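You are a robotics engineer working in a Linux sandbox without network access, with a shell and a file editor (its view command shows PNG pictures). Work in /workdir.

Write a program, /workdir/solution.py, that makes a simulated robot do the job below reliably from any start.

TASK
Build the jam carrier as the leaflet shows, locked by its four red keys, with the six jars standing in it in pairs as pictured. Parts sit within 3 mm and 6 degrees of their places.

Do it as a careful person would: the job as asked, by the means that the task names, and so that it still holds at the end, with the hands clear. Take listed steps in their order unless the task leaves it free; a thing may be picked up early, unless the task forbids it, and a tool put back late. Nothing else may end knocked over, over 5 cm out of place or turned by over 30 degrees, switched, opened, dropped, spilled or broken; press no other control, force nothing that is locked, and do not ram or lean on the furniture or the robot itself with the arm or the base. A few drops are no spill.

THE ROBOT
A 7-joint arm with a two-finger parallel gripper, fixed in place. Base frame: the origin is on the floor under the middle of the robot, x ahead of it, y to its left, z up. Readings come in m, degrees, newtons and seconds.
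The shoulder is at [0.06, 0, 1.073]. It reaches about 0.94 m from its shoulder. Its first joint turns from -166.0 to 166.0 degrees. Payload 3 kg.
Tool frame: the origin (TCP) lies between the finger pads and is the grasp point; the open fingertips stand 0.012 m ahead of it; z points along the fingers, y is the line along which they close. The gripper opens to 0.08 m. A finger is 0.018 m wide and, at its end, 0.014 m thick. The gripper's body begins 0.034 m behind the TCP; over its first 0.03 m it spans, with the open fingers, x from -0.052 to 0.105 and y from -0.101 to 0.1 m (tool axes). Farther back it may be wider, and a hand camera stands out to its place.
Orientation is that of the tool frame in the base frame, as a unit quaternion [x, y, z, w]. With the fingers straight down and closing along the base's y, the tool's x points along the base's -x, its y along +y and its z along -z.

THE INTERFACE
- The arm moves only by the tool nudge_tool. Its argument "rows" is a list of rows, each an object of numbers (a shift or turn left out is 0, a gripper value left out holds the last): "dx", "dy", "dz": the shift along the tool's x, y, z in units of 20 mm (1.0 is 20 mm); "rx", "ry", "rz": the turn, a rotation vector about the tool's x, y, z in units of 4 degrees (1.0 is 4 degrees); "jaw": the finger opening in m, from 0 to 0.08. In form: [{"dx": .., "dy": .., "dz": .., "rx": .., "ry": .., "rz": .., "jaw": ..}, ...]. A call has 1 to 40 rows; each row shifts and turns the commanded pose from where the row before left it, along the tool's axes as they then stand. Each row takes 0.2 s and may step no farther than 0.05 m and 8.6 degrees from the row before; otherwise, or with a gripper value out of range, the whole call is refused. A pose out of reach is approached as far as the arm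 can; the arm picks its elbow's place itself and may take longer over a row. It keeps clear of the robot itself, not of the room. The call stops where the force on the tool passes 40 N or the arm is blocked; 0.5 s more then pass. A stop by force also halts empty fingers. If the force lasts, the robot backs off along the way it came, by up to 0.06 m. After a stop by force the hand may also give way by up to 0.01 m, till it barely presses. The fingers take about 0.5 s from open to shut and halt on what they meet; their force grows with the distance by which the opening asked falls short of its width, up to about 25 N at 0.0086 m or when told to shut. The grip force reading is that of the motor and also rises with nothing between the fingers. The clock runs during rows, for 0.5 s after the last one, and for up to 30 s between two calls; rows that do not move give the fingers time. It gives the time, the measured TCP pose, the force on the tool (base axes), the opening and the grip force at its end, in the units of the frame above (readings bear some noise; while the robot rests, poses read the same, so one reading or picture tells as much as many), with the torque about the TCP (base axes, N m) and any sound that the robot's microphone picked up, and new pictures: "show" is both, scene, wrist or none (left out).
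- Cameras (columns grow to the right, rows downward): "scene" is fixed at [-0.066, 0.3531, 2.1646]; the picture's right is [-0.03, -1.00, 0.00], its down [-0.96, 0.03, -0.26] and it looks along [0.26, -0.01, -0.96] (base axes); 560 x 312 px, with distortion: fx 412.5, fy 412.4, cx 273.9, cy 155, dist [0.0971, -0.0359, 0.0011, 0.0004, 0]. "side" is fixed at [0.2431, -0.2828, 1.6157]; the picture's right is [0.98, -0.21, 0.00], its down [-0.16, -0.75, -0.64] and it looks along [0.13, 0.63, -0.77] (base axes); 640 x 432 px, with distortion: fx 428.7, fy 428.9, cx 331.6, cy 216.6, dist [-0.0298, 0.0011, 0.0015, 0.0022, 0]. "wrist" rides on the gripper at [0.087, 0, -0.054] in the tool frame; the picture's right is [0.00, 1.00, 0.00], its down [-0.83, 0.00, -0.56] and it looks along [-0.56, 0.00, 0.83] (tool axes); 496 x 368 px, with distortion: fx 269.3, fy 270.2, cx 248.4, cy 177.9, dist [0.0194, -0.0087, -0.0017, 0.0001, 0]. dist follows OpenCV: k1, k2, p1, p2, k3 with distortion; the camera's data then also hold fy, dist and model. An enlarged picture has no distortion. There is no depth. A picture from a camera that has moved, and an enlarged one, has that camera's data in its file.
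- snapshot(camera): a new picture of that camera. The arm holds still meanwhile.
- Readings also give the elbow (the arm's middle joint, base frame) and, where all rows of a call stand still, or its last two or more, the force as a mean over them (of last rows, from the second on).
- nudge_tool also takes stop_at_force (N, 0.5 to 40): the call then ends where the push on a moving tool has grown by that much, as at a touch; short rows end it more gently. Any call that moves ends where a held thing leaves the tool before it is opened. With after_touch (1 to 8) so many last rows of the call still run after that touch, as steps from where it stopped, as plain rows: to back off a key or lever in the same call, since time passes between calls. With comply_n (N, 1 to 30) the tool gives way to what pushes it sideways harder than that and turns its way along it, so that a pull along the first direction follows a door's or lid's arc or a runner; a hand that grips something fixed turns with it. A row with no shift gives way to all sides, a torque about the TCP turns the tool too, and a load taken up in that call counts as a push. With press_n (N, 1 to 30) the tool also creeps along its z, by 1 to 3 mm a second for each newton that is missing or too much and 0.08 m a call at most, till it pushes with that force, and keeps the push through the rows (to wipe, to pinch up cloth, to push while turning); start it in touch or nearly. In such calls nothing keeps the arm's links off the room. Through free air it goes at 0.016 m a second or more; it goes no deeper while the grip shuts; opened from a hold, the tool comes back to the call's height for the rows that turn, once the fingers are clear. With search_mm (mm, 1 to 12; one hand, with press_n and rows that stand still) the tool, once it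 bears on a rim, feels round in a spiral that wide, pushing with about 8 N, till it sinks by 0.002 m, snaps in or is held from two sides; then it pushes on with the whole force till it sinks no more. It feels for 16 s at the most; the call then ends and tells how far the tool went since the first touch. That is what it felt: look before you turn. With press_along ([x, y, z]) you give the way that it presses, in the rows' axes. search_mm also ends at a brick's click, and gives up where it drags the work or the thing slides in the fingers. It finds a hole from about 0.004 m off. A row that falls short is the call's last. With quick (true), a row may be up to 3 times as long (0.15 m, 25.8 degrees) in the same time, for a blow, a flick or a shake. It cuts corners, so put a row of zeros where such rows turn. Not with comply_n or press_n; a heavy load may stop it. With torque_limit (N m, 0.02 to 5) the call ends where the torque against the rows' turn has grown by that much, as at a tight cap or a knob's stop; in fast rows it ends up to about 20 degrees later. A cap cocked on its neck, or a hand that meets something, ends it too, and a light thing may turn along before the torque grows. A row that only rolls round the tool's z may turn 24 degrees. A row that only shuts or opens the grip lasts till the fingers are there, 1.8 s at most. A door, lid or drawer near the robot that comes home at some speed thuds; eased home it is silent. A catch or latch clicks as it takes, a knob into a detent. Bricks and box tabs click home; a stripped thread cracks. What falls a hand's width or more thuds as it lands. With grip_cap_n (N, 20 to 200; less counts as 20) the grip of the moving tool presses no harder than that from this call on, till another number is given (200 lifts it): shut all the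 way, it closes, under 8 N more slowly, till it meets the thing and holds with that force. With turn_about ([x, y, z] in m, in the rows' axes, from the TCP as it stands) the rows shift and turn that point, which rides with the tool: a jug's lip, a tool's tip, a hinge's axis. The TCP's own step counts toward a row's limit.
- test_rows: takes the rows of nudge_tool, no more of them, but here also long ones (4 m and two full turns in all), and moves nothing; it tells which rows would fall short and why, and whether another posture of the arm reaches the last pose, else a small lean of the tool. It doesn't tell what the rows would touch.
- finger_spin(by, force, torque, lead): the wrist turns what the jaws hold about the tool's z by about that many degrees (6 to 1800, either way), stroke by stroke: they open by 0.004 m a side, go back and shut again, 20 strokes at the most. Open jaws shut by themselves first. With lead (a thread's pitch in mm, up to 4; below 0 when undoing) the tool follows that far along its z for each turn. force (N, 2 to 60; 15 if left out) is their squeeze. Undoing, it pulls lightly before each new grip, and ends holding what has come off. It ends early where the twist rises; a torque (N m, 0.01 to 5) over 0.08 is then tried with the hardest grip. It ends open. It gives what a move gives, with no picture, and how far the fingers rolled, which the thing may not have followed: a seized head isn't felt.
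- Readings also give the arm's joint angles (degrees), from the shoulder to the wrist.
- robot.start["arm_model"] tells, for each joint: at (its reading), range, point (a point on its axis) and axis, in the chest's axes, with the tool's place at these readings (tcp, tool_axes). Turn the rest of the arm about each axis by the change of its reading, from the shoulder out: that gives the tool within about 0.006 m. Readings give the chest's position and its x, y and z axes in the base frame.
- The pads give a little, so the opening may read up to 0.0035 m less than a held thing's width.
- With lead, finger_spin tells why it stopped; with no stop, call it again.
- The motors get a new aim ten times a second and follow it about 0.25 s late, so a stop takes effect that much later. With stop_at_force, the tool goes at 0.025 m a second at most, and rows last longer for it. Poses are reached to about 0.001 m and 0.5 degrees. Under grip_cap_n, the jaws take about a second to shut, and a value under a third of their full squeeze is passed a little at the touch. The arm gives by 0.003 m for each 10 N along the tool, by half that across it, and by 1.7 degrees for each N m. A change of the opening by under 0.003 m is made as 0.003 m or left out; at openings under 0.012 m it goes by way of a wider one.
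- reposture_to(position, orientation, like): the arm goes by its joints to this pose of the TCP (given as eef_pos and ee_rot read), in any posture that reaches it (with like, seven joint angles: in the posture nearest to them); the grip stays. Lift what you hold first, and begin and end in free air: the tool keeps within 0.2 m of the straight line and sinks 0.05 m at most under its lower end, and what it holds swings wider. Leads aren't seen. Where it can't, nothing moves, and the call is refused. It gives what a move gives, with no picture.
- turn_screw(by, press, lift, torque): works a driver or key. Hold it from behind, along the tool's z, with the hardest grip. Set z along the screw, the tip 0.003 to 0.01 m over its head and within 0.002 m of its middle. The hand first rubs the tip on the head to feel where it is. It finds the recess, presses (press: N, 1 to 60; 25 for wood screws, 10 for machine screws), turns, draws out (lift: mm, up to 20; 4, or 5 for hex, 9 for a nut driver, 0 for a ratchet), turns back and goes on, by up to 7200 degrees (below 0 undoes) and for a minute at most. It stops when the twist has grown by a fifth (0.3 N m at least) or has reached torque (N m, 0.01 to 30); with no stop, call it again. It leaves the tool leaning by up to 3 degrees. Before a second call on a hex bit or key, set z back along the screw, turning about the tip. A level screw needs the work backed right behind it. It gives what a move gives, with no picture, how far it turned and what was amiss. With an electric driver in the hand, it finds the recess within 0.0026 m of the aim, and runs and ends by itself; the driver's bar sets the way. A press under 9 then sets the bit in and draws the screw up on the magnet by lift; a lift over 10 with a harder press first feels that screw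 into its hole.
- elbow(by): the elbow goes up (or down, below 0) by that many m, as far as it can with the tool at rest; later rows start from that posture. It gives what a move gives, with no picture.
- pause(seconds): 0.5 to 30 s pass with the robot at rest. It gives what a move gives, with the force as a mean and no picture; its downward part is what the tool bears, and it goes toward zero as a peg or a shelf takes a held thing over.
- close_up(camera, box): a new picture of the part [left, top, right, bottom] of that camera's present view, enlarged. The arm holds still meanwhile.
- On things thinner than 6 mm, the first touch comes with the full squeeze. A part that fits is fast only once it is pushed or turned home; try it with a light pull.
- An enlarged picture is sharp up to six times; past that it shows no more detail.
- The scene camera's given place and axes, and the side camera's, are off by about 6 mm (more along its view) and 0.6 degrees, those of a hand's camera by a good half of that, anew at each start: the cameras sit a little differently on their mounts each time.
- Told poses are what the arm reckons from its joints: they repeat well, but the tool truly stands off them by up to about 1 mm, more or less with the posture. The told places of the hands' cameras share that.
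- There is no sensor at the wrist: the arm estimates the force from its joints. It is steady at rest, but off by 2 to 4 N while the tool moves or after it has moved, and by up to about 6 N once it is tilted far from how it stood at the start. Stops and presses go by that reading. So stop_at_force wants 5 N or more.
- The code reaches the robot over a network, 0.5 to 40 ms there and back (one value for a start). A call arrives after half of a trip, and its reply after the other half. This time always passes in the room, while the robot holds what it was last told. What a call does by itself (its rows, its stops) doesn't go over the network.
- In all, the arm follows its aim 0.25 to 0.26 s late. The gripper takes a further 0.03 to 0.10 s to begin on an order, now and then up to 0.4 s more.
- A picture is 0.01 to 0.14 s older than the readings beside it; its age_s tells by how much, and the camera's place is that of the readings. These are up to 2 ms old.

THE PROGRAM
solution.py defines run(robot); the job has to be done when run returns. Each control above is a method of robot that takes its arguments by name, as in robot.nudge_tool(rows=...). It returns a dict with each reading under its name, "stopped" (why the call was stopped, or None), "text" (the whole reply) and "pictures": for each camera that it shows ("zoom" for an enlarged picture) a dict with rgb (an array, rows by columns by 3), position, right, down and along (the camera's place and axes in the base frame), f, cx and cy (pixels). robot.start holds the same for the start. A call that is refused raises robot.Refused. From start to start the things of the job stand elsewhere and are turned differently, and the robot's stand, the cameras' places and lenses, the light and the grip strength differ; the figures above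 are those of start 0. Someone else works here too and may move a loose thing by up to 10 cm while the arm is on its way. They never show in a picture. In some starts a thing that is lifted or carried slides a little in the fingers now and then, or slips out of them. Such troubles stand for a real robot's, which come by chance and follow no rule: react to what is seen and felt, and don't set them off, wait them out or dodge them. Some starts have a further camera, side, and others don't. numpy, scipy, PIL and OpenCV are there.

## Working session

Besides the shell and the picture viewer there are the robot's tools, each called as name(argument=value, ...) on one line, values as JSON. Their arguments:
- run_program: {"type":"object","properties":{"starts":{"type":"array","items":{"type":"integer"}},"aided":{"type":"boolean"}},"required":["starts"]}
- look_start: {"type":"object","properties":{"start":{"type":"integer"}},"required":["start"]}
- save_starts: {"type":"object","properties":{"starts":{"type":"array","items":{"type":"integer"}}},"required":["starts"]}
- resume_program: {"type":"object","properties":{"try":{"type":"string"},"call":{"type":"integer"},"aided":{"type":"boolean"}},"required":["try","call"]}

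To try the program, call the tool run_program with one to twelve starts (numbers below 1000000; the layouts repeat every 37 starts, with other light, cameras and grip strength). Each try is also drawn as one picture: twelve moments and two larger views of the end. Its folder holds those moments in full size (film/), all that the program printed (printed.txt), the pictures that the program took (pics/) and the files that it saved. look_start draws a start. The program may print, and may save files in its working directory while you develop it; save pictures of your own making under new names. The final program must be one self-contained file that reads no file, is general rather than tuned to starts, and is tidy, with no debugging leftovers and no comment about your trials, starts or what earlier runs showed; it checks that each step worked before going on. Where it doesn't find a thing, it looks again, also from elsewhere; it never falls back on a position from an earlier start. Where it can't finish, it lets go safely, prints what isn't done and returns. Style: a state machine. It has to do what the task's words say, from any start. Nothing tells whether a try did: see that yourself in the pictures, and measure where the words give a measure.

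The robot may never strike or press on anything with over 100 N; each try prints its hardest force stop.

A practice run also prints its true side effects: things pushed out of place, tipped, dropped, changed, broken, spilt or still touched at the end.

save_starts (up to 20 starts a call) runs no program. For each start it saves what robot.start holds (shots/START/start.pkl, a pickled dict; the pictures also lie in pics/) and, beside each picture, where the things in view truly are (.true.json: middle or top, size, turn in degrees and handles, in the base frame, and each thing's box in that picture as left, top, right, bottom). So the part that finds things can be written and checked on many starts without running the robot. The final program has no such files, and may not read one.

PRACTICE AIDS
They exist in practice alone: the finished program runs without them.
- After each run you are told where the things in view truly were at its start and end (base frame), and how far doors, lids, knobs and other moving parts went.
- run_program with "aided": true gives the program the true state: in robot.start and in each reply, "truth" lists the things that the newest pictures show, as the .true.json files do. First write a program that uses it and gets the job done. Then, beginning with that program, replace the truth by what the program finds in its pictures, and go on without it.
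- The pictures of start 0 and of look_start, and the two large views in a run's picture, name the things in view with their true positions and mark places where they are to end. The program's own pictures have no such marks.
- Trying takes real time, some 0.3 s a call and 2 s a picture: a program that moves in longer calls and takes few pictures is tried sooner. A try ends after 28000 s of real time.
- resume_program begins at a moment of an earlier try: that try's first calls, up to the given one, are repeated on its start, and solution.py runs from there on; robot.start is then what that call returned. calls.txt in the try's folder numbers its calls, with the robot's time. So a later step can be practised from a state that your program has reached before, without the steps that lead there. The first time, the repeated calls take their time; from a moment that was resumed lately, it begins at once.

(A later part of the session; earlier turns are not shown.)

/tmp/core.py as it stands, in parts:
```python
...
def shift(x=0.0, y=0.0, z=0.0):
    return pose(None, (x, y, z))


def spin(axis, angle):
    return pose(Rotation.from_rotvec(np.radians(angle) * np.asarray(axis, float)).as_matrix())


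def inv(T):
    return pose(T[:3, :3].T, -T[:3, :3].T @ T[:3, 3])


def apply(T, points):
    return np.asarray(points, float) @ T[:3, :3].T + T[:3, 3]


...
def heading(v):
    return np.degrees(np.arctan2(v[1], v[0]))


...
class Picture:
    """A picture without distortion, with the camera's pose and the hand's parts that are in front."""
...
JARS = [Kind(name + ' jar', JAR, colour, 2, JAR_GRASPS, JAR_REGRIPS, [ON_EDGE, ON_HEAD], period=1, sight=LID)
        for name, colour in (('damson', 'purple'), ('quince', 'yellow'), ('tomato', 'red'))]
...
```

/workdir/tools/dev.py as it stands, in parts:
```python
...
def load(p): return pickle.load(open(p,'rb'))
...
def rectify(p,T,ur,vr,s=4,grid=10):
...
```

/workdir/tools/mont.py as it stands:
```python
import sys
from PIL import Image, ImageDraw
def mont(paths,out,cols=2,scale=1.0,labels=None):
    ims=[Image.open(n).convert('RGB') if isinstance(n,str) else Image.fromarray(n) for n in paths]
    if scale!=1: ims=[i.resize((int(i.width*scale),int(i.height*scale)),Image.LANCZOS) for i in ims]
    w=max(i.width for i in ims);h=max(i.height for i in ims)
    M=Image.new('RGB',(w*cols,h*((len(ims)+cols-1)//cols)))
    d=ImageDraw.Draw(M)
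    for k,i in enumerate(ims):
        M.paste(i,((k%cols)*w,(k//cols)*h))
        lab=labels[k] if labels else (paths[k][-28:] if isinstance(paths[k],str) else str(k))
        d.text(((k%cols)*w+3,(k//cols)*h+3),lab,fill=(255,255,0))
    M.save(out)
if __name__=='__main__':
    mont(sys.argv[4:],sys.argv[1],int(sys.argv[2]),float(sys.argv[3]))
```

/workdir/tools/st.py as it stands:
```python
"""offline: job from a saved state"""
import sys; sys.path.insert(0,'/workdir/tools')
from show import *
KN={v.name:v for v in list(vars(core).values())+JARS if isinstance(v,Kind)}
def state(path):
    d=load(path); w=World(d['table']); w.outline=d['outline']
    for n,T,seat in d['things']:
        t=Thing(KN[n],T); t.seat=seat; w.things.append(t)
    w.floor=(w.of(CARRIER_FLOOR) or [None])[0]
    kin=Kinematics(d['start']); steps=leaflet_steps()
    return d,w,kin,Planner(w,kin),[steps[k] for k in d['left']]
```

```bash
cd /workdir && for s in 4 12 17 9 0 6; do echo "--- $s"; grep -E "TROUBLE|STOP|REFUSED|SOUND|PRINT|FOUND" runs/019_start$s/log.txt | cut -c1-190; done
```

```text
--- 4
FOUND key [9, 10] (array([467.2, 245.1, 758.4]), 'up', array([0., 0., 1.]))
FOUND key [11, 12] (array([509.3, 111.6, 759.1]), 'up', array([-0., 0., 1.]))
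FOUND key [13, 14] (array([686.8, 106.1, 758.4]), 'up', array([-0., -0., 1.]))
FOUND key [15, 16] (array([513.9, 72. , 759.]), 'up', array([0., 0., -1.]))
TROUBLE the hand did not get through: None call 125 pic 45
STOP nudge_tool stopped in row 5: the force on the tool passed its limit at 40 N (the readings are from after the stop); the commanded pose is now the measured one | clock: 232.8 eef_pos: [0
TROUBLE the hand did not get through: stopped in row 5: the force on the tool passed its limit at 40 N (the readings are from after the stop); the commanded p call 131 pic 47
STOP nudge_tool stopped in row 5: the force on the tool passed its limit at 60 N (the readings are from after the stop); the commanded pose is now the measured one | clock: 238.1 eef_pos: [0
TROUBLE the hand did not get through: stopped in row 5: the force on the tool passed its limit at 60 N (the readings are from after the stop); the commanded p call 137 pic 49
TROUBLE the end does not go in call 170 pic 59
TROUBLE the end does not go in call 185 pic 63
STOP nudge_tool stopped in row 4: the held thing left the tool; the commanded pose is now the measured one | clock: 340.8 eef_pos: [0.3891, 0.695, 0.9318] ee_rot: [0.923, -0.385, -0.003, -0.
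TROUBLE the hand did not get through: stopped in row 4: the held thing left the tool; the commanded pose is now the measured one call 220 pic 74
FOUND end [75, 76] (array([389. , 695.1, 828.]), 'up', array([-0., -0., 1.]))
FOUND end [77, 78] None
TROUBLE the end does not go in call 256 pic 85
TROUBLE the bar is not where it was call 455 pic 145
FOUND bar [146, 147] (array([754.7, 307.2, 747.2]), 'up', array([0., 0., 1.]))
FOUND bar [148, 149] (array([754.8, 308.2, 747.3]), 'up', array([-0., 0., 1.]))
STOP reposture_to the held thing left the tool; the commanded pose is now the measured one | clock: 678.4 eef_pos: [0.217, 0.5955, 0.9792] ee_rot: [0.819, -0.574, 0.0, 0.001] wrist_force: [5
TROUBLE the arm was stopped on its way: the held thing left the tool; the commanded pose is now the measured one call 478 pic 153
FOUND long divider [154, 155] (array([231.3, 593.5, 764.2]), 'up', array([-0., -1., 0.]))
FOUND long divider [156, 157] None
STOP nudge_tool stopped in row 4: the force on the tool changed by as much as was asked; the commanded pose now lies on the row's line, as far along as the tool got | clock: 736.9 eef_pos: [
TROUBLE the arm was stopped on its way: None call 520 pic 165
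STOP nudge_tool stopped in row 3: the force on the tool changed by as much as was asked; the commanded pose now lies on the row's line, as far along as the tool got | clock: 777.3 eef_pos: [
TROUBLE the long divider does not go in call 548 pic 172
STOP nudge_tool stopped in row 3: the force on the tool changed by as much as was asked; the commanded pose now lies on the row's line, as far along as the tool got | clock: 791.9 eef_pos: [
TROUBLE the long divider does not go in call 560 pic 176
STOP nudge_tool stopped in row 3: the force on the tool changed by as much as was asked; the commanded pose now lies on the row's line, as far along as the tool got | clock: 806.4 eef_pos: [
TROUBLE the long divider does not go in call 572 pic 180
STOP nudge_tool stopped in row 4: the force on the tool changed by as much as was asked; the commanded pose now lies on the row's line, as far along as the tool got | clock: 821.4 eef_pos: [
STOP reposture_to the held thing left the tool; the commanded pose is now the measured one | clock: 1237.0 eef_pos: [0.683, 0.1206, 0.8771] ee_rot: [-0.408, 0.913, 0.007, 0.008] wrist_force:
SOUND ['heard: thud']
TROUBLE the arm was stopped on its way: the held thing left the tool; the commanded pose is now the measured one call 905 pic 290
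FOUND key [291, 292, 293] (array([728.4, 122.6, 748.]), 'up', array([0., 1., -0.]))
FOUND key [294, 295] (array([726.8, 123.1, 749.1]), 'up', array([0., 1., -0.]))
TROUBLE the key does not go in call 959 pic 307
TROUBLE the key does not go in call 970 pic 310
STOP nudge_tool stopped in row 4: the held thing left the tool; the commanded pose is now the measured one | clock: 1350.6 eef_pos: [0.726, 0.3153, 0.9962] ee_rot: [0.868, 0.496, 0.0, -0.001
SOUND ['heard: thud']
TROUBLE the arm was stopped on its way: stopped in row 4: the held thing left the tool; the commanded pose is now the measured one call 996 pic 317
FOUND key [318, 319] (array([724.7, 312. , 759.1]), 'up', array([-0., 0., 1.]))
FOUND key [320, 321] (array([724.6, 313.7, 758.8]), 'up', array([-0., -0., 1.]))
TROUBLE the key does not go in call 1030 pic 327
TROUBLE the key has slid too far in the fingers call 1033 pic 328
TROUBLE the key does not go in call 1069 pic 337
TROUBLE the key does not go in call 1080 pic 340
PRINT Stopped because the key does not go in. Not done: key, key
--- 12
FOUND key [9, 10] (array([482.6, 330.6, 758.3]), 'up', array([0., -0., 1.]))
FOUND key [11, 12] (array([594.4, 90.1, 758.6]), 'up', array([-0., 0., 1.]))
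FOUND key [13, 14] (array([519.1, 166.9, 758.2]), 'up', array([-0., -0., 1.]))
FOUND key [15, 16] (array([628.7, 221.3, 758.]), 'up', array([0., -0., 1.]))
STOP nudge_tool stopped in row 6: the force on the tool changed by as much as was asked; the commanded pose now lies on the row's line, as far along as the tool got | clock: 114.2 eef_pos: [
STOP nudge_tool stopped in row 2: the held thing left the tool; the commanded pose is now the measured one | clock: 547.2 eef_pos: [0.7392, 0.1316, 0.9133] ee_rot: [0.716, -0.695, 0.05, 0.04
TROUBLE the hand did not get through: stopped in row 2: the held thing left the tool; the commanded pose is now the measured one call 409 pic 138
FOUND quince jar [139, 140, 141] (array([682.2, 24.7, 765.5]), 'up', array([-1., -0., -0.]))
FOUND quince jar [142, 143] None
STOP nudge_tool stopped in row 4: the held thing left the tool; the commanded pose is now the measured one | clock: 788.7 eef_pos: [0.31, 0.4641, 0.9843] ee_rot: [0.315, 0.936, -0.047, 0.148
SOUND ['heard: thud']
TROUBLE the arm was stopped on its way: stopped in row 4: the held thing left the tool; the commanded pose is now the measured one call 599 pic 198
FOUND bar [199, 200] (array([310.2, 442.8, 750.6]), 'up', array([-0. , 0.6, 0.8]))
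FOUND bar [201, 202] (array([311. , 445.9, 746.8]), 'up', array([-0., -0., 1.]))
TROUBLE the bar does not go in call 636 pic 209
TROUBLE the bar does not go in call 649 pic 213
TROUBLE no way is found to bring the bar to its place call 661 pic 216
FOUND bar [217, 218] (array([748.1, 261.7, 755.]), 'up', array([-0. , -0.3, 0.9]))
FOUND bar [219, 220] (array([750.9, 263. , 748.3]), 'up', array([0., 0., 1.]))
TROUBLE the bar does not go in call 694 pic 227
STOP nudge_tool stopped in row 5: the force on the tool changed by as much as was asked; the commanded pose now lies on the row's line, as far along as the tool got | clock: 932.1 eef_pos: [
TROUBLE the bar does not go in call 707 pic 231
STOP nudge_tool stopped in row 6: the force on the tool changed by as much as was asked; the commanded pose now lies on the row's line, as far along as the tool got | clock: 977.7 eef_pos: [
TROUBLE the bar does not go in call 739 pic 241
TROUBLE the bar does not go in call 753 pic 245
PRINT Stopped because the bar does not go in. Not done: bar, bar, key, key
--- 17
FOUND key [9, 10] (array([625.2, 284.5, 758.6]), 'up', array([0., -0., 1.]))
FOUND key [11, 12] (array([550.9, 216.8, 758.8]), 'up', array([-0., 0., 1.]))
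FOUND key [13, 14] (array([452.2, 156.9, 759.1]), 'up', array([-0., 0., 1.]))
FOUND key [15, 16] (array([658.9, 63. , 758.6]), 'up', array([-0., -0., 1.]))
TROUBLE the fingers have not got the end call 113 pic 42
FOUND end [43, 44] (array([304.5, 837.1, 823.3]), 'up', array([0., -0., 1.]))
FOUND end [45, 46] None
TROUBLE the fingers have not got the end call 133 pic 49
FOUND end [50, 51] (array([308.3, 841.7, 821.3]), 'up', array([0., -0., 1.]))
FOUND end [52, 53] None
TROUBLE the fingers have not got the end call 153 pic 56
FOUND end [57, 58] (array([305.8, 833.5, 828.3]), 'up', array([0., -0., 1.]))
FOUND end [59, 60] None
TROUBLE the fingers have not got the end call 173 pic 63
FOUND end [64, 65] (array([306.2, 837. , 823.8]), 'up', array([0., 0., 1.]))
FOUND end [66, 67] None
TROUBLE the fingers have not got the end call 193 pic 70
FOUND end [71, 72, 73, 74, 75] (array([306.4, 843.3, 820.2]), 'up', array([-0., -0., 1.]))
FOUND end [76, 77] None
TROUBLE the fingers have not got the end call 220 pic 80
FOUND end [81, 82] (array([304.3, 834.8, 827.8]), 'up', array([0., 0., 1.]))
FOUND end [83, 84] None
TROUBLE the fingers have not got the end call 240 pic 87
FOUND end [88, 89] (array([304.6, 839. , 823.6]), 'up', array([-0., -0., 1.]))
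FOUND end [90, 91] None
TROUBLE the fingers have not got the end call 260 pic 94
FOUND end [95, 96, 97, 98, 99] (array([303.7, 833.3, 830.1]), 'up', array([0., -0., 1.]))
FOUND end [100, 101] None
PRINT Stopped because the fingers have not got the end. Not done: end, key, key, side, side, long divider, short divider, short divider, quince jar, quince jar, damson jar, damson jar, tomat
--- 9
FOUND key [9, 10] (array([399.9, 241.8, 759.1]), 'up', array([-0., -0., 1.]))
FOUND key [11, 12] (array([612.5, 47.8, 758.3]), 'up', array([0., -0., 1.]))
FOUND key [13, 14] (array([570.3, 180.5, 758.2]), 'up', array([0., -0., 1.]))
TROUBLE the end does not go in call 75 pic 27
--- 0
FOUND key [9, 10] (array([445.2, 313.1, 758.6]), 'up', array([-0., 0., 1.]))
FOUND key [11, 12] (array([398. , 151.6, 758.5]), 'up', array([-0., -0., 1.]))
FOUND key [13, 14] (array([489.2, 63. , 758.1]), 'up', array([0., 0., 1.]))
TROUBLE the floor is not where it was call 53 pic 23
FOUND floor [24, 25, 26] (array([417.3, 472. , 757.]), 'up', array([0., -0., 1.]))
STOP nudge_tool stopped in row 1: the force on the tool passed its limit at 40 N (the readings are from after the stop); the commanded pose is now the measured one | clock: 842.4 eef_pos: [0
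TROUBLE the fingers have not got the key call 635 pic 213
FOUND key [214, 215, 216] (array([482.3, 146.9, 758.8]), 'up', array([-0., 0., 1.]))
FOUND key [217, 218] None
--- 6
FOUND key [9, 10] (array([485.6, 224. , 759.3]), 'up', array([-0., 0., 1.]))
FOUND key [11, 12] (array([642.1, 104.9, 758.7]), 'up', array([0., 0., 1.]))
FOUND key [13, 14] (array([398.8, 248. , 761.3]), 'up', array([0., -0., 1.]))
STOP nudge_tool stopped in row 3: the force on the tool changed by as much as was asked; the commanded pose now lies on the row's line, as far along as the tool got | clock: 233.1 eef_pos: [
TROUBLE the key does not go in call 169 pic 57
TROUBLE the long divider does not go in call 283 pic 92
TROUBLE the fingers have not got the quince jar call 399 pic 131
FOUND quince jar [132, 133, 134] (array([773.1, 295.2, 776.9]), 'up', array([0., 0., 1.]))
FOUND quince jar [135, 136] None
TROUBLE the key is not to be seen in the fingers call 616 pic 204
TROUBLE the key is not to be seen in the fingers call 619 pic 205
TROUBLE the key is not in its place call 642 pic 211
FOUND key [212, 213, 214] None
FOUND key [212, 213, 214, 215, 216, 217, 218, 219] (array([434.5, 489.7, 901.7]), 'up', array([-0.1, -0.4, 0.9]))
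FOUND key [220, 221] None
```

```bash
cd /workdir && awk '/== thread_bar/{f=1} f' runs/019_start12/log.txt | cut -c1-210 | head -70
```

```text
== thread_bar bar call 628 t 822.3 cpu 80 mb 291 q [27. 51. -9. 54. 23. 84. -120.]
fit see_held BAR [207] six [-0.1 -0.1 -0.2 -0. -0. -0.1] sup 0.73 n 145
fit see_carrier group [207] six [-0.4 -0.5 0.9 0. -0. 0.1] sup 0.77 n 93
fit see_held BAR [208] six [-0. -0. 0. -0. 0. -0.] sup 0.75 n 143
fit see_carrier group [208] six [0.1 -0.5 0.7 0. 0. -0.2] sup 0.70 n 99
move go True err [-0.2 0.7 0.3] ang 0.13 F [-2.7 -1.1 -1.9] gap 16.0 part-seat [-134.2 0.7 0.3 -0. 0.1 -0.1]
move go True err [0. 0.9 1.9] ang 0.26 F [-4.6 -0.5 -1.3] gap 16.0 part-seat [-125. 0.9 1.8 0. 0.3 0.1]
move push True err [-0.8 0.6 1.9] ang 0.17 F [-7.6 -0.2 -1.3] gap 16.0 part-seat [-110.9 0.6 1.9 0.1 0.2 -0.]
fit see_held BAR [209] six [-0.8 0. 0.2 0. 0.1 0.1] sup 0.75 n 138
fit see_carrier group [209] six [12.8 -0.4 1.2 0. 0.1 -0.2] sup 0.68 n 116
expect 13.1 of 5.0 [-13. 0.4 1.2 0.1 0.2 0.1]
TROUBLE the bar does not go in call 636 pic 209
== recover bar call 636 t 834.5 cpu 81 mb 291 q [31. 52. -8. 66. 25. 71. -121.]
move back_off True err [0.8 0.6 2.] ang 0.16 F [-2.2 1. -0.3] gap 16.0 part-seat [-147.2 0.9 3.2 0. 0.1 0.1]
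move back_off True err [0.7 0.6 1.8] ang 0.11 F [-0.9 0.4 -2.4] gap 16.0 part-seat [-146.5 1.5 30. -0. 0.2 0.]
== carry bar call 639 t 839.1 cpu 81 mb 291 q [28. 50. -8. 57. 22. 82. -119.]
fit see_held BAR [210] six [-0.2 -0. 0.1 0. 0. 0.] sup 0.73 n 145
== thread_bar bar call 641 t 839.9 cpu 81 mb 291 q [27. 50. -7. 56. 22. 83. -118.]
fit see_held BAR [211] six [-0.1 0. -0.1 -0. -0.1 -0.] sup 0.72 n 144
fit see_carrier group [211] six [-0.7 0.2 1.1 0. -0.1 0.3] sup 0.76 n 92
fit see_held BAR [212] six [-0. -0. 0. -0. 0. 0.] sup 0.72 n 145
fit see_carrier group [212] six [-0.6 -0.8 1.1 -0. 0. -0.3] sup 0.73 n 100
move go True err [0.1 0.2 1.3] ang 0.14 F [-3.2 -1.1 -0.9] gap 16.0 part-seat [-133.9 0.2 1.3 -0.1 0.1 0.]
move go True err [-0.7 0.8 1.6] ang 0.16 F [-3.1 -0.2 -1.4] gap 16.0 part-seat [-125.8 0.8 1.6 0. 0.2 0.]
move push True err [-3.7 0.6 2.7] ang 0.32 F [-7.5 -0.3 -0.8] gap 16.0 part-seat [-113.8 0.6 2.6 0.1 0.3 0.]
fit see_held BAR [213] six [-0.4 0. 0.2 0. 0.1 0.] sup 0.74 n 141
fit see_carrier group [213] six [8.9 0.1 1.3 0. 0.1 -0.3] sup 0.70 n 116
expect 12.8 of 5.0 [-12.3 -0.3 2.2 0. 0.4 0.3]
TROUBLE the bar does not go in call 649 pic 213
== recover bar call 649 t 852.3 cpu 82 mb 291 q [31. 51. -8. 68. 24. 70. -120.]
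move back_off True err [-0.1 0.6 1.3] ang 0.25 F [-1.6 -1.3 0.7] gap 16.0 part-seat [-148.1 0.3 3.6 0. 0.1 0.3]
move back_off True err [-0.1 0. 1.5] ang 0.11 F [-1.6 -0.8 -1.] gap 16.0 part-seat [-148.3 0.3 30.1 -0. 0.2 0.3]
== put_away bar call 652 t 856.8 cpu 82 mb 291 q [29. 50. -10. 58. 24. 82. -119.]
== carry bar call 652 t 856.8 cpu 82 mb 291 q [29. 50. -10. 58. 24. 82. -119.]
fit see_held BAR [214] six [-0.3 -0. 0.2 0. 0.1 0.] sup 0.72 n 147
== set_down bar call 654 t 859.3 cpu 83 mb 291 q [22. 53. -10. 69. 28. 66. -118.]
fit see_held BAR [215] six [-0.1 0. 0.2 0. -0.1 0.] sup 0.68 n 147
move set_down True err [0.1 0.1 -0.2] ang 0.27 F [-1.1 -0.8 0.6] gap 16.0
== release bar call 657 t 862.8 cpu 83 mb 291 q [22. 64. -10. 64. 31. 60. -120.]
== verify bar call 661 t 866.0 cpu 83 mb 291 q [22. 54. -10. 68. 28. 66. -118.]
fit sight BAR [216] six [4.5 -0. -5.3 -0. -0.6 0.1] sup 0.64 n 164
== choose left 4 call 661 t 866.0 cpu 83 mb 291 q [22. 54. -10. 68. 28. 66. -118.]
TROUBLE no way is found to bring the bar to its place call 661 pic 216
== recover left 4 call 661 t 866.0 cpu 83 mb 291 q [22. 54. -10. 68. 28. 66. -118.]
move back_off True err [0.1 0.3 0.9] ang 0.11 F [-2. -1.4 -0.3] gap 30.0
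== search left 4 call 663 t 869.0 cpu 83 mb 291 q [22. 47. -12. 66. 27. 76. -115.]
FOUND bar [217, 218] (array([748.1, 261.7, 755.]), 'up', array([-0. , -0.3, 0.9]))
FOUND bar [219, 220] (array([750.9, 263. , 748.3]), 'up', array([0., 0., 1.]))
== choose left 4 call 673 t 884.6 cpu 84 mb 291 q [9. 17. 2. 111. 8. 47. -55.]
== locate bar call 673 t 884.6 cpu 84 mb 291 q [9. 17. 2. 111. 8. 47. -55.]
fit sight BAR [222] six [3.5 1.7 0.2 -0. -0.1 -0.1] sup 0.51 n 174
fit sight BAR [222, 223] six [-0. 0. 0.5 -0. 0.1 0.] sup 0.49 n 327
== grip bar call 679 t 890.9 cpu 85 mb 291 q [43. 59. -24. 77. 4. 47. 87.]
move grip True err [0.4 0.3 -0.4] ang 0.15 F [-2.3 -0.4 -0.1] gap 34.6
== lift bar call 681 t 893.3 cpu 85 mb 291 q [43. 62. -24. 76. 4. 45. 88.]
== carry bar call 683 t 895.5 cpu 85 mb 291 q [44. 51. -26. 79. 2. 52. 86.]
fit see_held BAR [224] six [1.5 0.2 2.8 0. -0.5 0.1] sup 0.72 n 142
== thread_bar bar call 686 t 901.9 cpu 85 mb 291 q [24. 48. 1. 58. 16. 81. -115.]
fit see_held BAR [225] six [0.6 0. 0. -0. 0.1 -0.1] sup 0.67 n 145
fit see_carrier group [225] six [-1.2 0.6 1.4 0. -0.1 0.4] sup 0.70 n 120
fit see_held BAR [226] six [0.7 0. -0.2 -0. -0. -0.] sup 0.72 n 140
fit see_carrier group [226] six [0.3 -0.3 1.2 -0. 0. -0.1] sup 0.68 n 117
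move go True err [0.3 0.2 0.3] ang 0.21 F [-1.9 0.3 -1.9] gap 15.6 part-seat [-133.8 0.2 0.3 0.1 0.2 -0.1]
move go True err [1. 0.9 1.] ang 0.21 F [-3.7 0.1 -0.4] gap 15.6 part-seat [-124. 1. 1. 0.1 0.2 -0.1]
move push True err [-2. 0.5 1.7] ang 0.44 F [-8.4 -0.8 -2.1] gap 15.6 part-seat [-112.2 0.5 1.6 0.1 0.4 -0.1]
fit see_held BAR [227] six [-0.1 0. 0. -0. 0.1 -0.] sup 0.73 n 132
fit see_carrier group [227] six [8.8 -0.5 1. 0.1 0.1 -0.3] sup 0.65 n 136
expect 11.3 of 5.0 [-10.9 0.2 1.7 0. 0.5 0.2]
TROUBLE the bar does not go in call 694 pic 227
== recover bar call 694 t 914.6 cpu 85 mb 291 q [25. 50. 3. 70. 15. 67. -116.]
```

```bash
cd /workdir && awk '/== drag/{f=1} f' runs/019_start4/log.txt | sed 's/ cpu [0-9]* mb [0-9]*//; s/; the commanded pose.*//' | cut -c1-170 | head -120
```

```text
== drag floor call 100 t 187.4 q [9. 60. 36. 86. -42. 49. -73.]
== release floor call 101 t 190.7 q [-1. 58. 38. 92. -46. 47. -97.]
== verify floor call 105 t 194.3 q [-6. 48. 45. 95. -41. 54. -99.]
fit see_carrier group [39, 40, 38] six [0.8 0.1 -0.7 0.1 0.1 -0.] sup 0.84 n 661
== choose left 19 call 111 t 203.0 q [28. 12. 7. 122. -2. 46. -44.]
== locate end call 111 t 203.0 q [28. 12. 7. 122. -2. 46. -44.]
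fit sight END [42] six [-0.3 0.8 -0. 0.1 -0.1 0.1] sup 0.86 n 196
fit sight END [42, 43] six [0.1 -0.2 0.9 -0.2 -0. -0.2] sup 0.85 n 355
== grip end call 117 t 216.6 q [51. 41. 20. 82. -15. 59. -61.]
move grip True err [-0.7 -0.5 -0.4] ang 0.37 F [0.6 0.1 1.4] gap 24.2
== lift end call 119 t 219.1 q [51. 43. 19. 83. -15. 57. -60.]
== carry end call 121 t 221.1 q [50. 37. 21. 78. -13. 68. -62.]
fit see_held END [44] six [0.2 0.2 0.9 0.1 -0.1 0.] sup 0.87 n 194
== slide_on end call 123 t 225.7 q [27. 30. 2. 88. -1. 62. -33.]
fit see_held END [45] six [0.4 -0.1 2.5 -0.1 0.2 0.3] sup 0.85 n 202
fit see_carrier group [45] six [0.2 -1.8 0.4 0. -0.1 -0.1] sup 0.74 n 273
move go False err [-1.9 -0.1 12.2] ang 0.64 F [0.6 7.7 18.9] gap 9.6 part-seat [-50.2 -1.2 17.2 -0.4 0.5 -0.]
TROUBLE the hand did not get through: None call 125 pic 45
== recover end call 125 t 227.4 q [27. 35. 2. 92. -2. 52. -33.]
move back_off False err [2.1 -0.7 -12.4] ang 0.69 F [-0.8 0.2 -2.5] gap 9.6 part-seat [-47. -0.3 29.8 0.2 0.1 -0.]
== carry end call 127 t 229.8 q [27. 32. 3. 90. -2. 58. -33.]
fit see_held END [46] six [-1.7 -0.2 -0.3 -0. -1.4 0.1] sup 0.80 n 197
== slide_on end call 129 t 230.9 q [27. 30. 3. 87. -2. 64. -33.]
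fit see_held END [47] six [0.3 -0. 0.6 0. -0.4 0.] sup 0.81 n 195
fit see_carrier group [47] six [0.4 2.7 0.2 -0. -0. 0.] sup 0.75 n 278
STOP nudge_tool stopped in row 5: the force on the tool passed its limit at 40 N (the readings are from after the stop)
move go False err [-0.8 -0.2 12.6] ang 0.48 F [-2.1 -0.2 -0.9] gap 9.6 part-seat [-47.7 -1.3 17.6 -0.4 -0. -0.3]
TROUBLE the hand did not get through: stopped in row 5: the force on the tool passed its limit at 40 N (the readings are from after the stop); the commanded p call 131 pi
== recover end call 131 t 232.8 q [28. 35. 1. 91. -2. 55. -33.]
move back_off True err [0.4 -0.3 0.8] ang 0.20 F [0.1 -0.6 -2.2] gap 9.6 part-seat [-47.2 -1.3 43.4 -0.3 -0.1 -0.1]
== carry end call 133 t 235.2 q [28. 31. 2. 89. -2. 61. -33.]
fit see_held END [48] six [0.8 0.2 0.8 -0. -1. -0.2] sup 0.83 n 182
== slide_on end call 135 t 236.2 q [28. 31. 1. 86. -2. 66. -33.]
fit see_held END [49] six [0.3 0. 1.8 0. -0.4 -0.1] sup 0.87 n 180
fit see_carrier group [49] six [-0.3 -1.3 -0.2 -0. -0.1 0.1] sup 0.72 n 278
STOP nudge_tool stopped in row 5: the force on the tool passed its limit at 60 N (the readings are from after the stop)
move go False err [-0.1 0.4 11.9] ang 0.23 F [-1.4 1. 2.4] gap 9.6 part-seat [-46.9 -0.1 16.9 -0.2 -0.1 0.1]
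TROUBLE the hand did not get through: stopped in row 5: the force on the tool passed its limit at 60 N (the readings are from after the stop); the commanded p call 137 pi
== recover end call 137 t 238.1 q [28. 36. 2. 89. -3. 57. -32.]
move back_off True err [0. -0.2 0.3] ang 0.15 F [-1. 0.2 -1.4] gap 9.6 part-seat [-47.1 -0.2 42.2 -0.1 0. -0.]
== put_away end call 139 t 240.6 q [28. 32. 2. 86. -3. 63. -32.]
== carry end call 139 t 240.6 q [28. 32. 2. 86. -3. 63. -32.]
fit see_held END [50] six [0.5 -0. 0.3 -0.2 -0.3 -0.1] sup 0.79 n 182
== set_down end call 141 t 245.2 q [42. -16. 18. 146. 2. 50. -62.]
fit see_held END [51] six [0.1 0.1 0.1 0.3 -0. 0.] sup 0.82 n 181
move set_down True err [-0.8 -0.1 1.] ang 0.08 F [-3.5 0. 2.5] gap 9.6
== release end call 144 t 249.5 q [40. -2. 20. 150. -4. 34. -57.]
== verify end call 148 t 253.2 q [42. -16. 19. 146. 3. 50. -62.]
fit sight END [52] six [-0.1 -0.3 0.6 -0. 0. -0.1] sup 0.92 n 181
== choose left 19 call 148 t 253.2 q [42. -16. 19. 146. 3. 50. -62.]
== locate end call 148 t 253.2 q [42. -16. 19. 146. 3. 50. -62.]
fit sight END [54] six [0.4 0.5 0.2 0.1 -0.1 0.2] sup 0.75 n 220
fit sight END [54, 55] six [-0.3 -0.2 0.4 -0.2 -0.2 -0.1] sup 0.77 n 424
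== grip end call 154 t 263.4 q [41. -6. 18. 151. 4. 34. -64.]
move grip True err [0.1 -0.1 -0.7] ang 0.08 F [-2.7 0.3 2.4] gap 23.6
== lift end call 156 t 266.1 q [41. -2. 19. 152. 2. 30. -62.]
== carry end call 158 t 268.4 q [42. -16. 18. 148. 7. 47. -66.]
fit see_held END [56] six [0.2 0.1 0.9 0.1 0.1 0.2] sup 0.84 n 209
== slide_on end call 160 t 272.2 q [27. 30. 2. 88. -1. 62. -33.]
fit see_held END [57] six [0.1 -0.1 0.3 -0.2 -0.1 0.1] sup 0.85 n 207
fit see_carrier group [57] six [0.5 -0. -0.7 0. -0.1 -0.] sup 0.73 n 279
move go True err [-1. -1.3 5.9] ang 0.36 F [-1.5 4.5 21.6] gap 9.9 part-seat [-48.9 -1.5 4.9 -0.1 0.3 -0.1]
fit see_held END [58] six [-0.9 0.2 -1.1 0. -2.8 0.2] sup 0.70 n 188
fit see_carrier group [58] six [-0.2 0.1 -0.4 0. -0. 0.1] sup 0.92 n 216
move slide True err [0.4 -0.7 0.4] ang 0.35 F [-2.9 0.6 1.5] gap 9.9 part-seat [-39.9 -0.2 0.8 -2.6 0.1 0.2]
move slide True err [0.2 0.1 0.4] ang 0.27 F [-3. 1.3 0.2] gap 9.9 part-seat [-24. 0.3 0.7 -2.5 0.2 0.2]
fit see_held END [59] six [0.6 0.1 -0.1 0.5 -1.1 -0.3] sup 0.65 n 175
fit see_held END [59] six [-0.7 0.1 -8.9 0.5 -4.6 -0.2] sup 0.89 n 162
fit see_carrier group [59] six [10. 0.9 -0.2 0.1 0. 0.6] sup 0.80 n 215
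expect 19.7 of 3.5 [-11.2 -12.2 10.2 -7.2 0.7 -0.]
TROUBLE the end does not go in call 170 pic 59
== recover end call 170 t 282.9 q [30. 34. 1. 97. -2. 50. -32.]
move back_off True err [0.8 -0.3 -0.4] ang 0.36 F [-0.9 1. -0.6] gap 9.9 part-seat [-45.5 -12.3 9.8 -7.2 0.4 -0.2]
move back_off True err [0.1 -0.5 -0.2] ang 0.23 F [-2.5 -1.4 0.5] gap 9.9 part-seat [-45.6 -13.2 34.6 -7.3 0.5 -0.2]
== carry end call 173 t 286.9 q [29. 30. 1. 92. -2. 59. -33.]
fit see_held END [60] six [0.2 0. -0.1 -0.4 -0. 0.2] sup 0.87 n 178
== slide_on end call 175 t 288.1 q [31. 34. 0. 82. -5. 71. -31.]
fit see_held END [61] six [0. -0.1 0.1 -0. 0. 0.1] sup 0.86 n 178
fit see_carrier group [61] six [2.9 0.6 0. 0.1 -0.1 -0.1] sup 0.72 n 279
move go True err [-0.2 -0.7 8.2] ang 0.27 F [-1.9 3.3 16.9] gap 9.9 part-seat [-47.7 -1.1 7.2 -0.2 0.2 -0.]
fit see_held END [62] six [1.6 0.2 -1.7 -0.1 -0.4 -0.] sup 0.68 n 179
fit see_carrier group [62] six [-0. -0.9 -0.5 -0. -0. -0.] sup 0.85 n 218
move slide True err [0.6 -0.3 -0.] ang 0.12 F [-1.7 0.5 -0.2] gap 9.9 part-seat [-39.2 -0.1 1.9 -0.2 -0.2 0.]
move slide True err [0.6 -0.7 -0.] ang 0.26 F [-2.7 0.1 -0.6] gap 9.9 part-seat [-24. -0.7 1.9 -0.2 0. 0.1]
fit see_held END [63] six [0.8 0. -0.6 0.6 -0.1 -0.2] sup 0.65 n 164
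fit see_held END [63] six [2.1 0.1 -4.2 0.7 -6.7 -0.2] sup 0.90 n 148
fit see_carrier group [63] six [12.3 -0.1 -0.9 -0.1 -0. 0.4] sup 0.85 n 214
expect 21.3 of 3.5 [-13.7 -15.1 7.8 -6.8 0.6 0.]
TROUBLE the end does not go in call 185 pic 63
== recover end call 185 t 297.4 q [32. 38. 1. 90. -6. 59. -28.]
move back_off True err [0.5 -0.4 -0.2] ang 0.26 F [-0.6 -0.4 -0.6] gap 9.9 part-seat [-45.9 -15.5 7.6 -6.8 0.3 -0.]
move back_off True err [0.3 0.1 -0.6] ang 0.16 F [-2.4 -0.2 -2.7] gap 9.9 part-seat [-46. -15.6 32. -6.9 0.5 0.]
== carry end call 188 t 301.2 q [31. 33. 2. 86. -6. 69. -29.]
fit see_held END [64] six [-0.9 -0.1 -1.5 -0.3 1. 0.2] sup 0.89 n 169
== slide_on end call 190 t 302.2 q [32. 36. 1. 78. -8. 78. -29.]
fit see_held END [65] six [0.1 0. -0.1 -0. -0. 0.] sup 0.91 n 173
fit see_carrier group [65] six [0.1 1.5 -0.6 0.1 -0.1 0.2] sup 0.69 n 275
move go True err [0.2 -0.4 1.9] ang 0.29 F [-0.7 1. 3.9] gap 9.9 part-seat [-46.9 -1.1 0.9 -0.3 0. -0.1]
fit see_held END [66] six [0.5 0.1 -0.3 -0.1 -0. -0.1] sup 0.91 n 168
fit see_carrier group [66] six [-0.3 -0.8 -0.3 -0. -0.1 -0.] sup 0.90 n 270
move slide True err [-0.2 -0.3 0.3] ang 0.15 F [-1.6 -1.1 0.6] gap 9.9 part-seat [-40.5 -0.1 0.1 0.2 -0.1 0.1]
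move slide True err [0.4 -0.5 0.2] ang 0.23 F [-1.8 0.1 -0.2] gap 9.9 part-seat [-23.2 -0.8 -0.1 0. -0.3 0.]
fit see_held END [67] six [0.1 0. -0.1 0.2 -0.1 -0.1] sup 0.93 n 153
fit see_carrier group [67] six [0.5 -0.6 -0.5 -0.1 -0. 0.1] sup 0.83 n 269
expect 0.3 of 3.5 [-0. -0.1 0.2 0. -0.1 0.]
move slide True err [-0.5 -0.7 0.2] ang 0.57 F [-2.8 1. 1.6] gap 9.9 part-seat [2.1 -0.8 0.2 -0. 0.4 0.1]
fit see_held END [68] six [-0.2 -0. 0.2 0.3 0.2 -0.1] sup 0.93 n 159
fit see_carrier group [68] six [1.9 0.1 -0.4 -0. -0.1 0.3] sup 0.89 n 281
expect 0.3 of 3.5 [-0.5 -0.1 0.1 0.1 0.8 -0.1]
== release end call 202 t 313.2 q [35. 38. 2. 90. -9. 64. -23.]
== verify end call 206 t 316.6 q [34. 31. 3. 86. -8. 75. -25.]
fit see_carrier group [70, 71, 69] six [0. 0.4 -0.1 0.1 -0. -0.1] sup 0.78 n 636
fit measure END [70, 71, 69] six [0.5 -0.9 -0.1 0.1 -0.1 -0.] sup 0.78 n 357
RESULT end True [-0.9 -0.5 -0.1 -0.1 -0.1 -0.] sup 0.78 n 357
== choose left 18 call 211 t 323.1 q [28. 12. 2. 112. -0. 56. -45.]
== locate end call 211 t 323.1 q [28. 12. 2. 112. -0. 56. -45.]
fit sight END [73] six [0.7 0.8 0.4 0.1 -0.1 0.2] sup 0.96 n 203
fit sight END [73, 74] six [-0.3 -0.5 0.5 -0.3 -0.2 -0.3] sup 0.90 n 357
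== grip end call 217 t 337.0 q [55. 51. 16. 63. -14. 67. -64.]
move grip True err [0.4 -0. 0.1] ang 0.29 F [-0.6 -1.4 0.4] gap 23.9
```

```bash
cd /workdir && head -60 runs/019_start4/log.txt | grep -E "==|fit sight" | sed 's/ cpu [0-9]* mb [0-9]*//' | cut -c1-120 | tail -32; OMP_NUM_THREADS=1 python tools/show.py runs/019_start4 39r 40r 45r 58r 70r 71r c3
```

```text
== verify damson jar call 51 t 99.2 q [9. 41. 1. 81. -0. 59. 9.]
fit sight LID [22] six [-1.6 -0.1 -0.1 0.1 -0.4 0.] sup 0.86 n 118
== choose left 19 call 51 t 99.2 q [9. 41. 1. 81. -0. 59. 9.]
== locate quince jar call 51 t 99.2 q [9. 41. 1. 81. -0. 59. 9.]
fit sight LID [24] six [-0.4 -0. 0.1 0. -0.1 0.] sup 0.83 n 145
fit sight LID [24, 25] six [0.1 -0.2 0. 0.1 -0.1 0.] sup 0.80 n 301
== grip quince jar call 57 t 108.8 q [12. 42. 18. 94. -16. 46. -54.]
== lift quince jar call 59 t 112.0 q [13. 45. 18. 94. -17. 44. -54.]
== carry quince jar call 61 t 114.2 q [11. 35. 20. 94. -14. 53. -56.]
== set_down quince jar call 63 t 117.7 q [23. -7. 18. 154. 5. 33. 36.]
== release quince jar call 66 t 121.2 q [24. 12. 14. 153. -9. 16. 46.]
== verify quince jar call 70 t 124.4 q [22. -7. 19. 154. 5. 33. 36.]
fit sight LID [28] six [-1.1 0.4 0.1 0. -0.3 0.] sup 0.80 n 118
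== choose left 19 call 70 t 124.4 q [22. -7. 19. 154. 5. 33. 36.]
== locate bar call 70 t 124.4 q [22. -7. 19. 154. 5. 33. 36.]
fit sight BAR [30] six [1.1 0.7 -0.5 -0. 0.1 0.1] sup 0.93 n 174
fit sight BAR [30, 31] six [-0.9 0.1 -0.3 0.1 -0.3 -0.1] sup 0.88 n 337
== grip bar call 76 t 144.0 q [16. 33. 24. 123. -5. 42. -144.]
== lift bar call 78 t 146.6 q [17. 36. 23. 122. -6. 40. -143.]
== carry bar call 80 t 148.9 q [13. 23. 29. 124. -1. 50. -145.]
== set_down bar call 85 t 158.2 q [29. 50. -1. 75. -20. 56. 100.]
== release bar call 88 t 161.7 q [31. 61. -4. 71. -23. 50. 104.]
== verify bar call 92 t 165.1 q [30. 50. -2. 75. -23. 57. 102.]
fit sight BAR [34] six [-1.9 0.2 -0.7 0. -0.3 -0.] sup 0.88 n 159
== choose left 19 call 92 t 165.1 q [30. 50. -2. 75. -23. 57. 102.]
== locate floor call 92 t 165.1 q [30. 50. -2. 75. -23. 57. 102.]
fit sight FLOOR [36] six [0.6 -0. -0.2 0.2 -0.3 -0.1] sup 0.81 n 412
fit sight FLOOR [36, 37] six [-0.5 -0. 0.7 0. 0.3 0.] sup 0.78 n 738
== grip floor call 98 t 184.4 q [8. 57. 37. 87. -41. 50. -73.]
== drag floor call 100 t 187.4 q [9. 60. 36. 86. -42. 49. -73.]
== release floor call 101 t 190.7 q [-1. 58. 38. 92. -46. 47. -97.]
== verify floor call 105 t 194.3 q [-6. 48. 45. 95. -41. 54. -99.]
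```

View /workdir/pics/m.png

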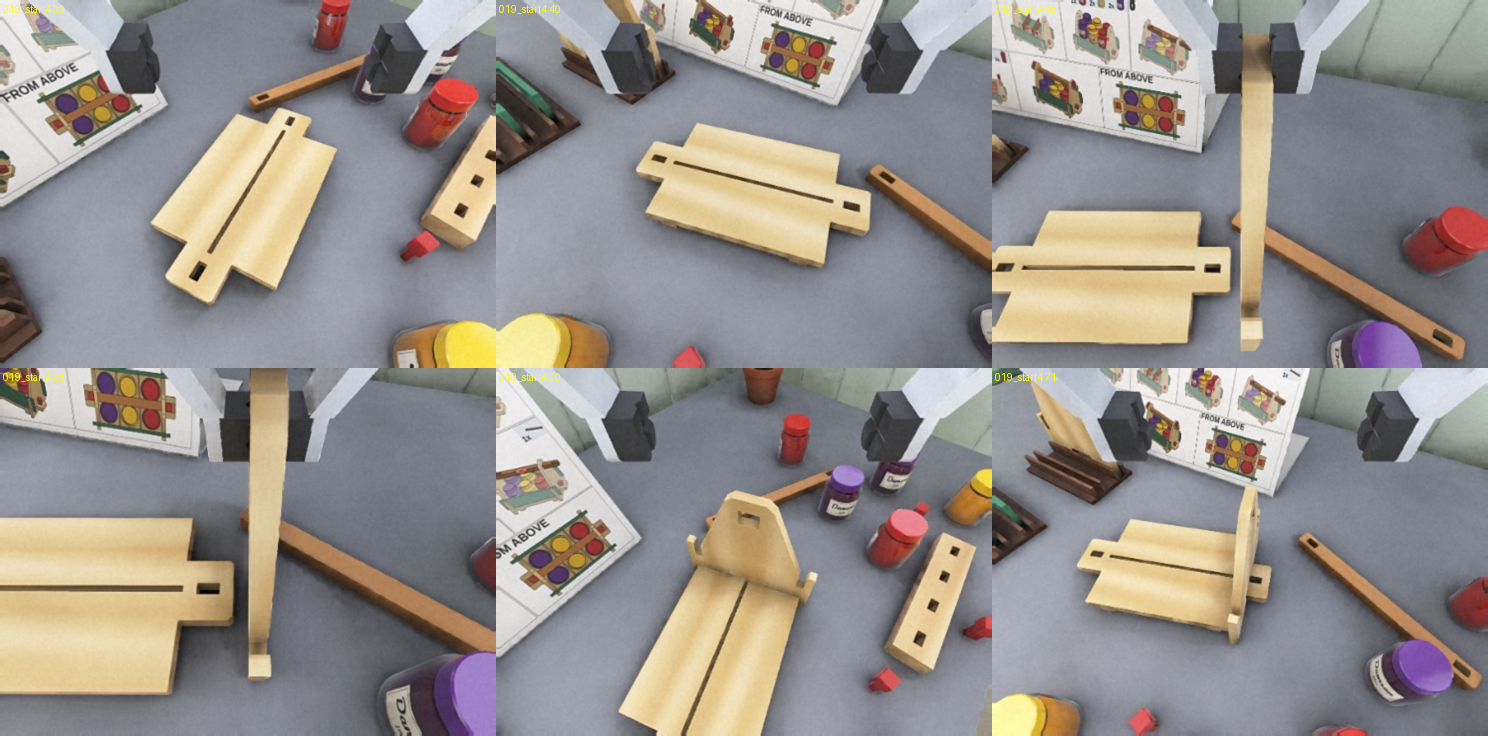

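```bash
cd /workdir && cat > /tmp/top.py <<'E'
import sys; sys.path.insert(0,'/workdir/tools')
from dev import *
from st import state
ims=[]
for r in sys.argv[1:]:
    st=load(sorted(glob.glob(r+'/state_0*.pkl'))[0]); leaf=[T for n,T,s in st['things'] if n=='leaflet'][0]
    a=heading(leaf[:3,3]-(60,0,0)); V=shift(60,0,st['table'])@spin(Z,a-90)
    acc=[]
    for n in range(1,9):
        d=load(f'{r}/p{n:03d}.pkl'); p=Picture(dict(rgb=d['rgb'],f=d['f'][0],fy=d['f'][1],cx=d['c'][0],cy=d['c'][1]),d['tool'],st['mount'])
        im=rectify(p,V,(-900,900),(100,1200),0.4,0).astype(float); im[im.sum(2)==0]=np.nan; acc.append(im)
    im=np.nan_to_num(np.nanmedian(acc,0)).astype(np.uint8).copy()
    for rr in (300,400,750): cv2.circle(im,(360,480),int(rr*.4),(255,255,0))
    pts=np.vstack([apply(T,[k for k in list(vars(core).values())+JARS if isinstance(k,Kind) and k.name==n][0].shape.corners) for n,T,s in st['things']]); pts=apply(inv(V),pts)
    cv2.polylines(im,[cv2.convexHull(np.c_[360+pts[:,0]*.4,480-pts[:,1]*.4].astype(np.int32))],True,(0,255,255))
    ims.append(im)
mont(ims,'/workdir/pics/m.png',2,labels=sys.argv[1:])
E
OMP_NUM_THREADS=1 python /tmp/top.py runs/019_start{4,12,17,9,0,6} 2>/dev/null
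```

```text
(no output)
```

View /workdir/pics/m.png

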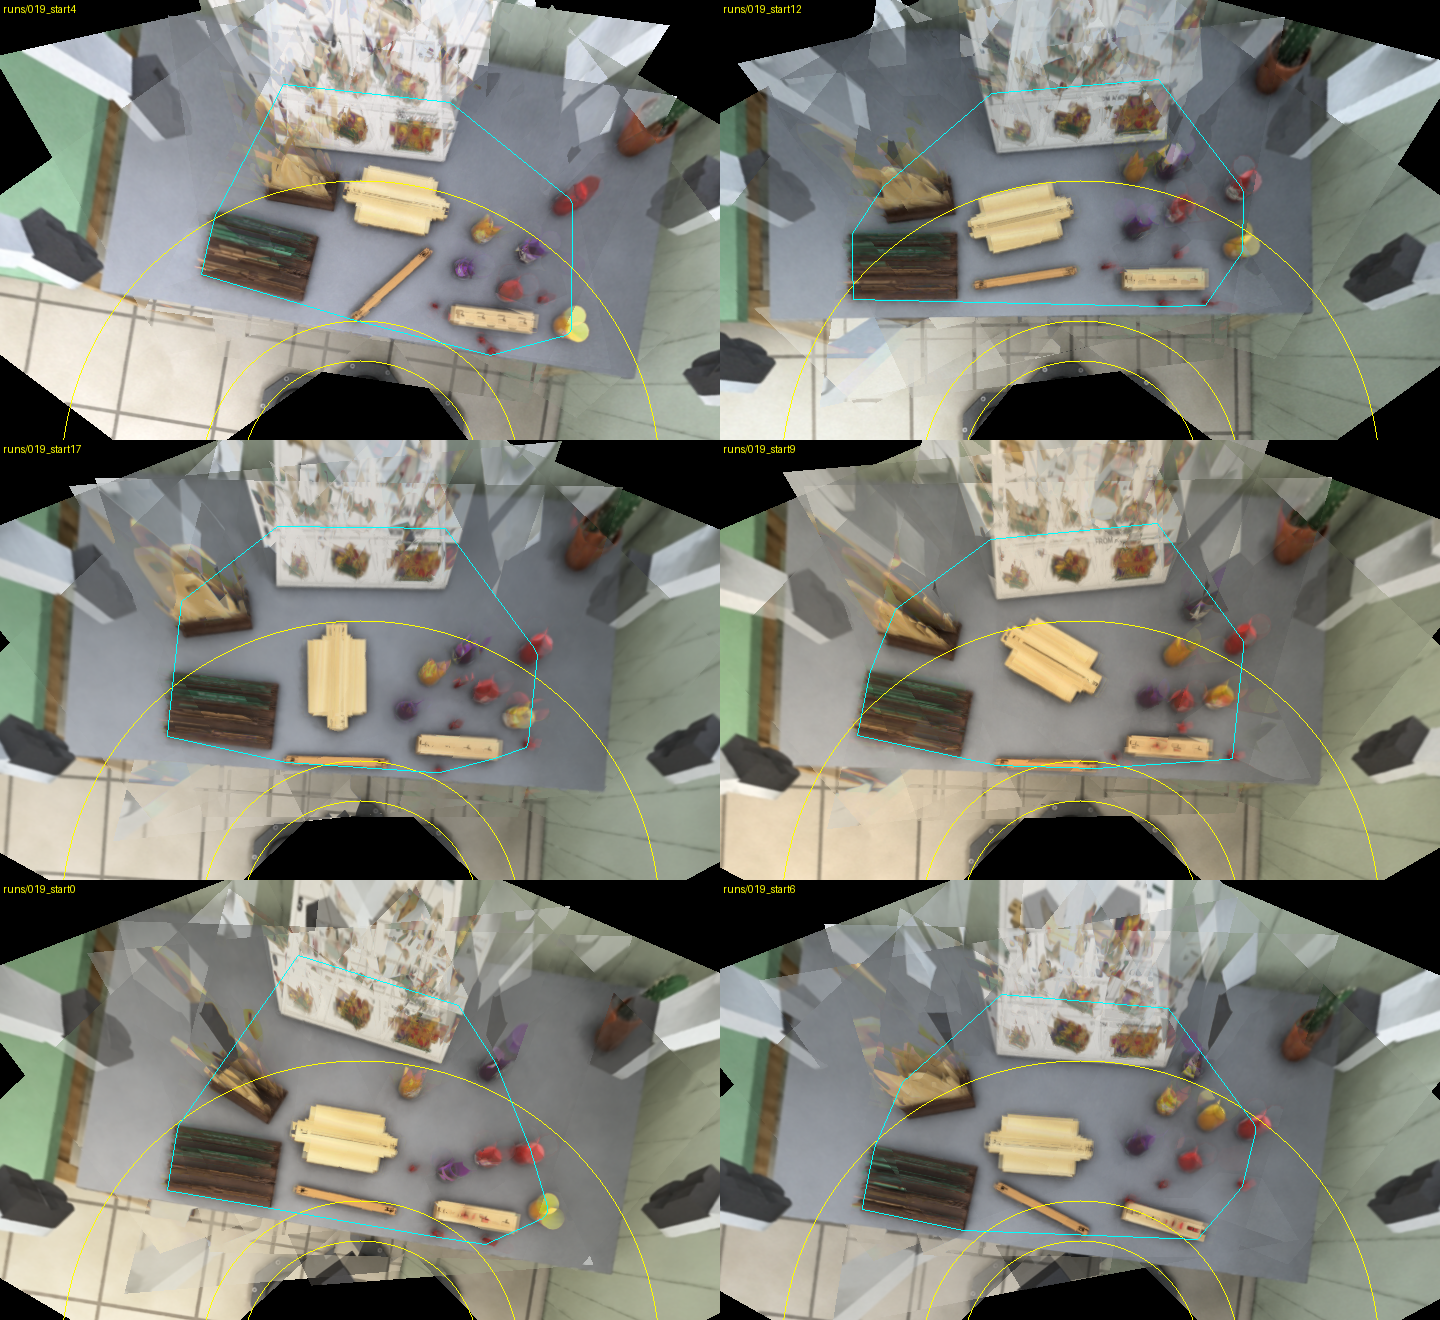

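```bash
cd /workdir && sed -e "s/V=shift(60,0,st\['table'\])/V=shift(60,0,0)/; s/(-900,900),(100,1200),0.4/(-1200,1800),(-400,1400),0.25/; s/^    for rr.*//; s/np.c_\[360+pts\[:,0\]\*.4,480-pts\[:,1\]\*.4\]/np.c_[300+pts[:,0]*.25,350-pts[:,1]*.25]/" /tmp/top.py > /tmp/top0.py && OMP_NUM_THREADS=1 python /tmp/top0.py runs/019_start{4,12,17,0} 2>/dev/null
```

```text
(no output)
```

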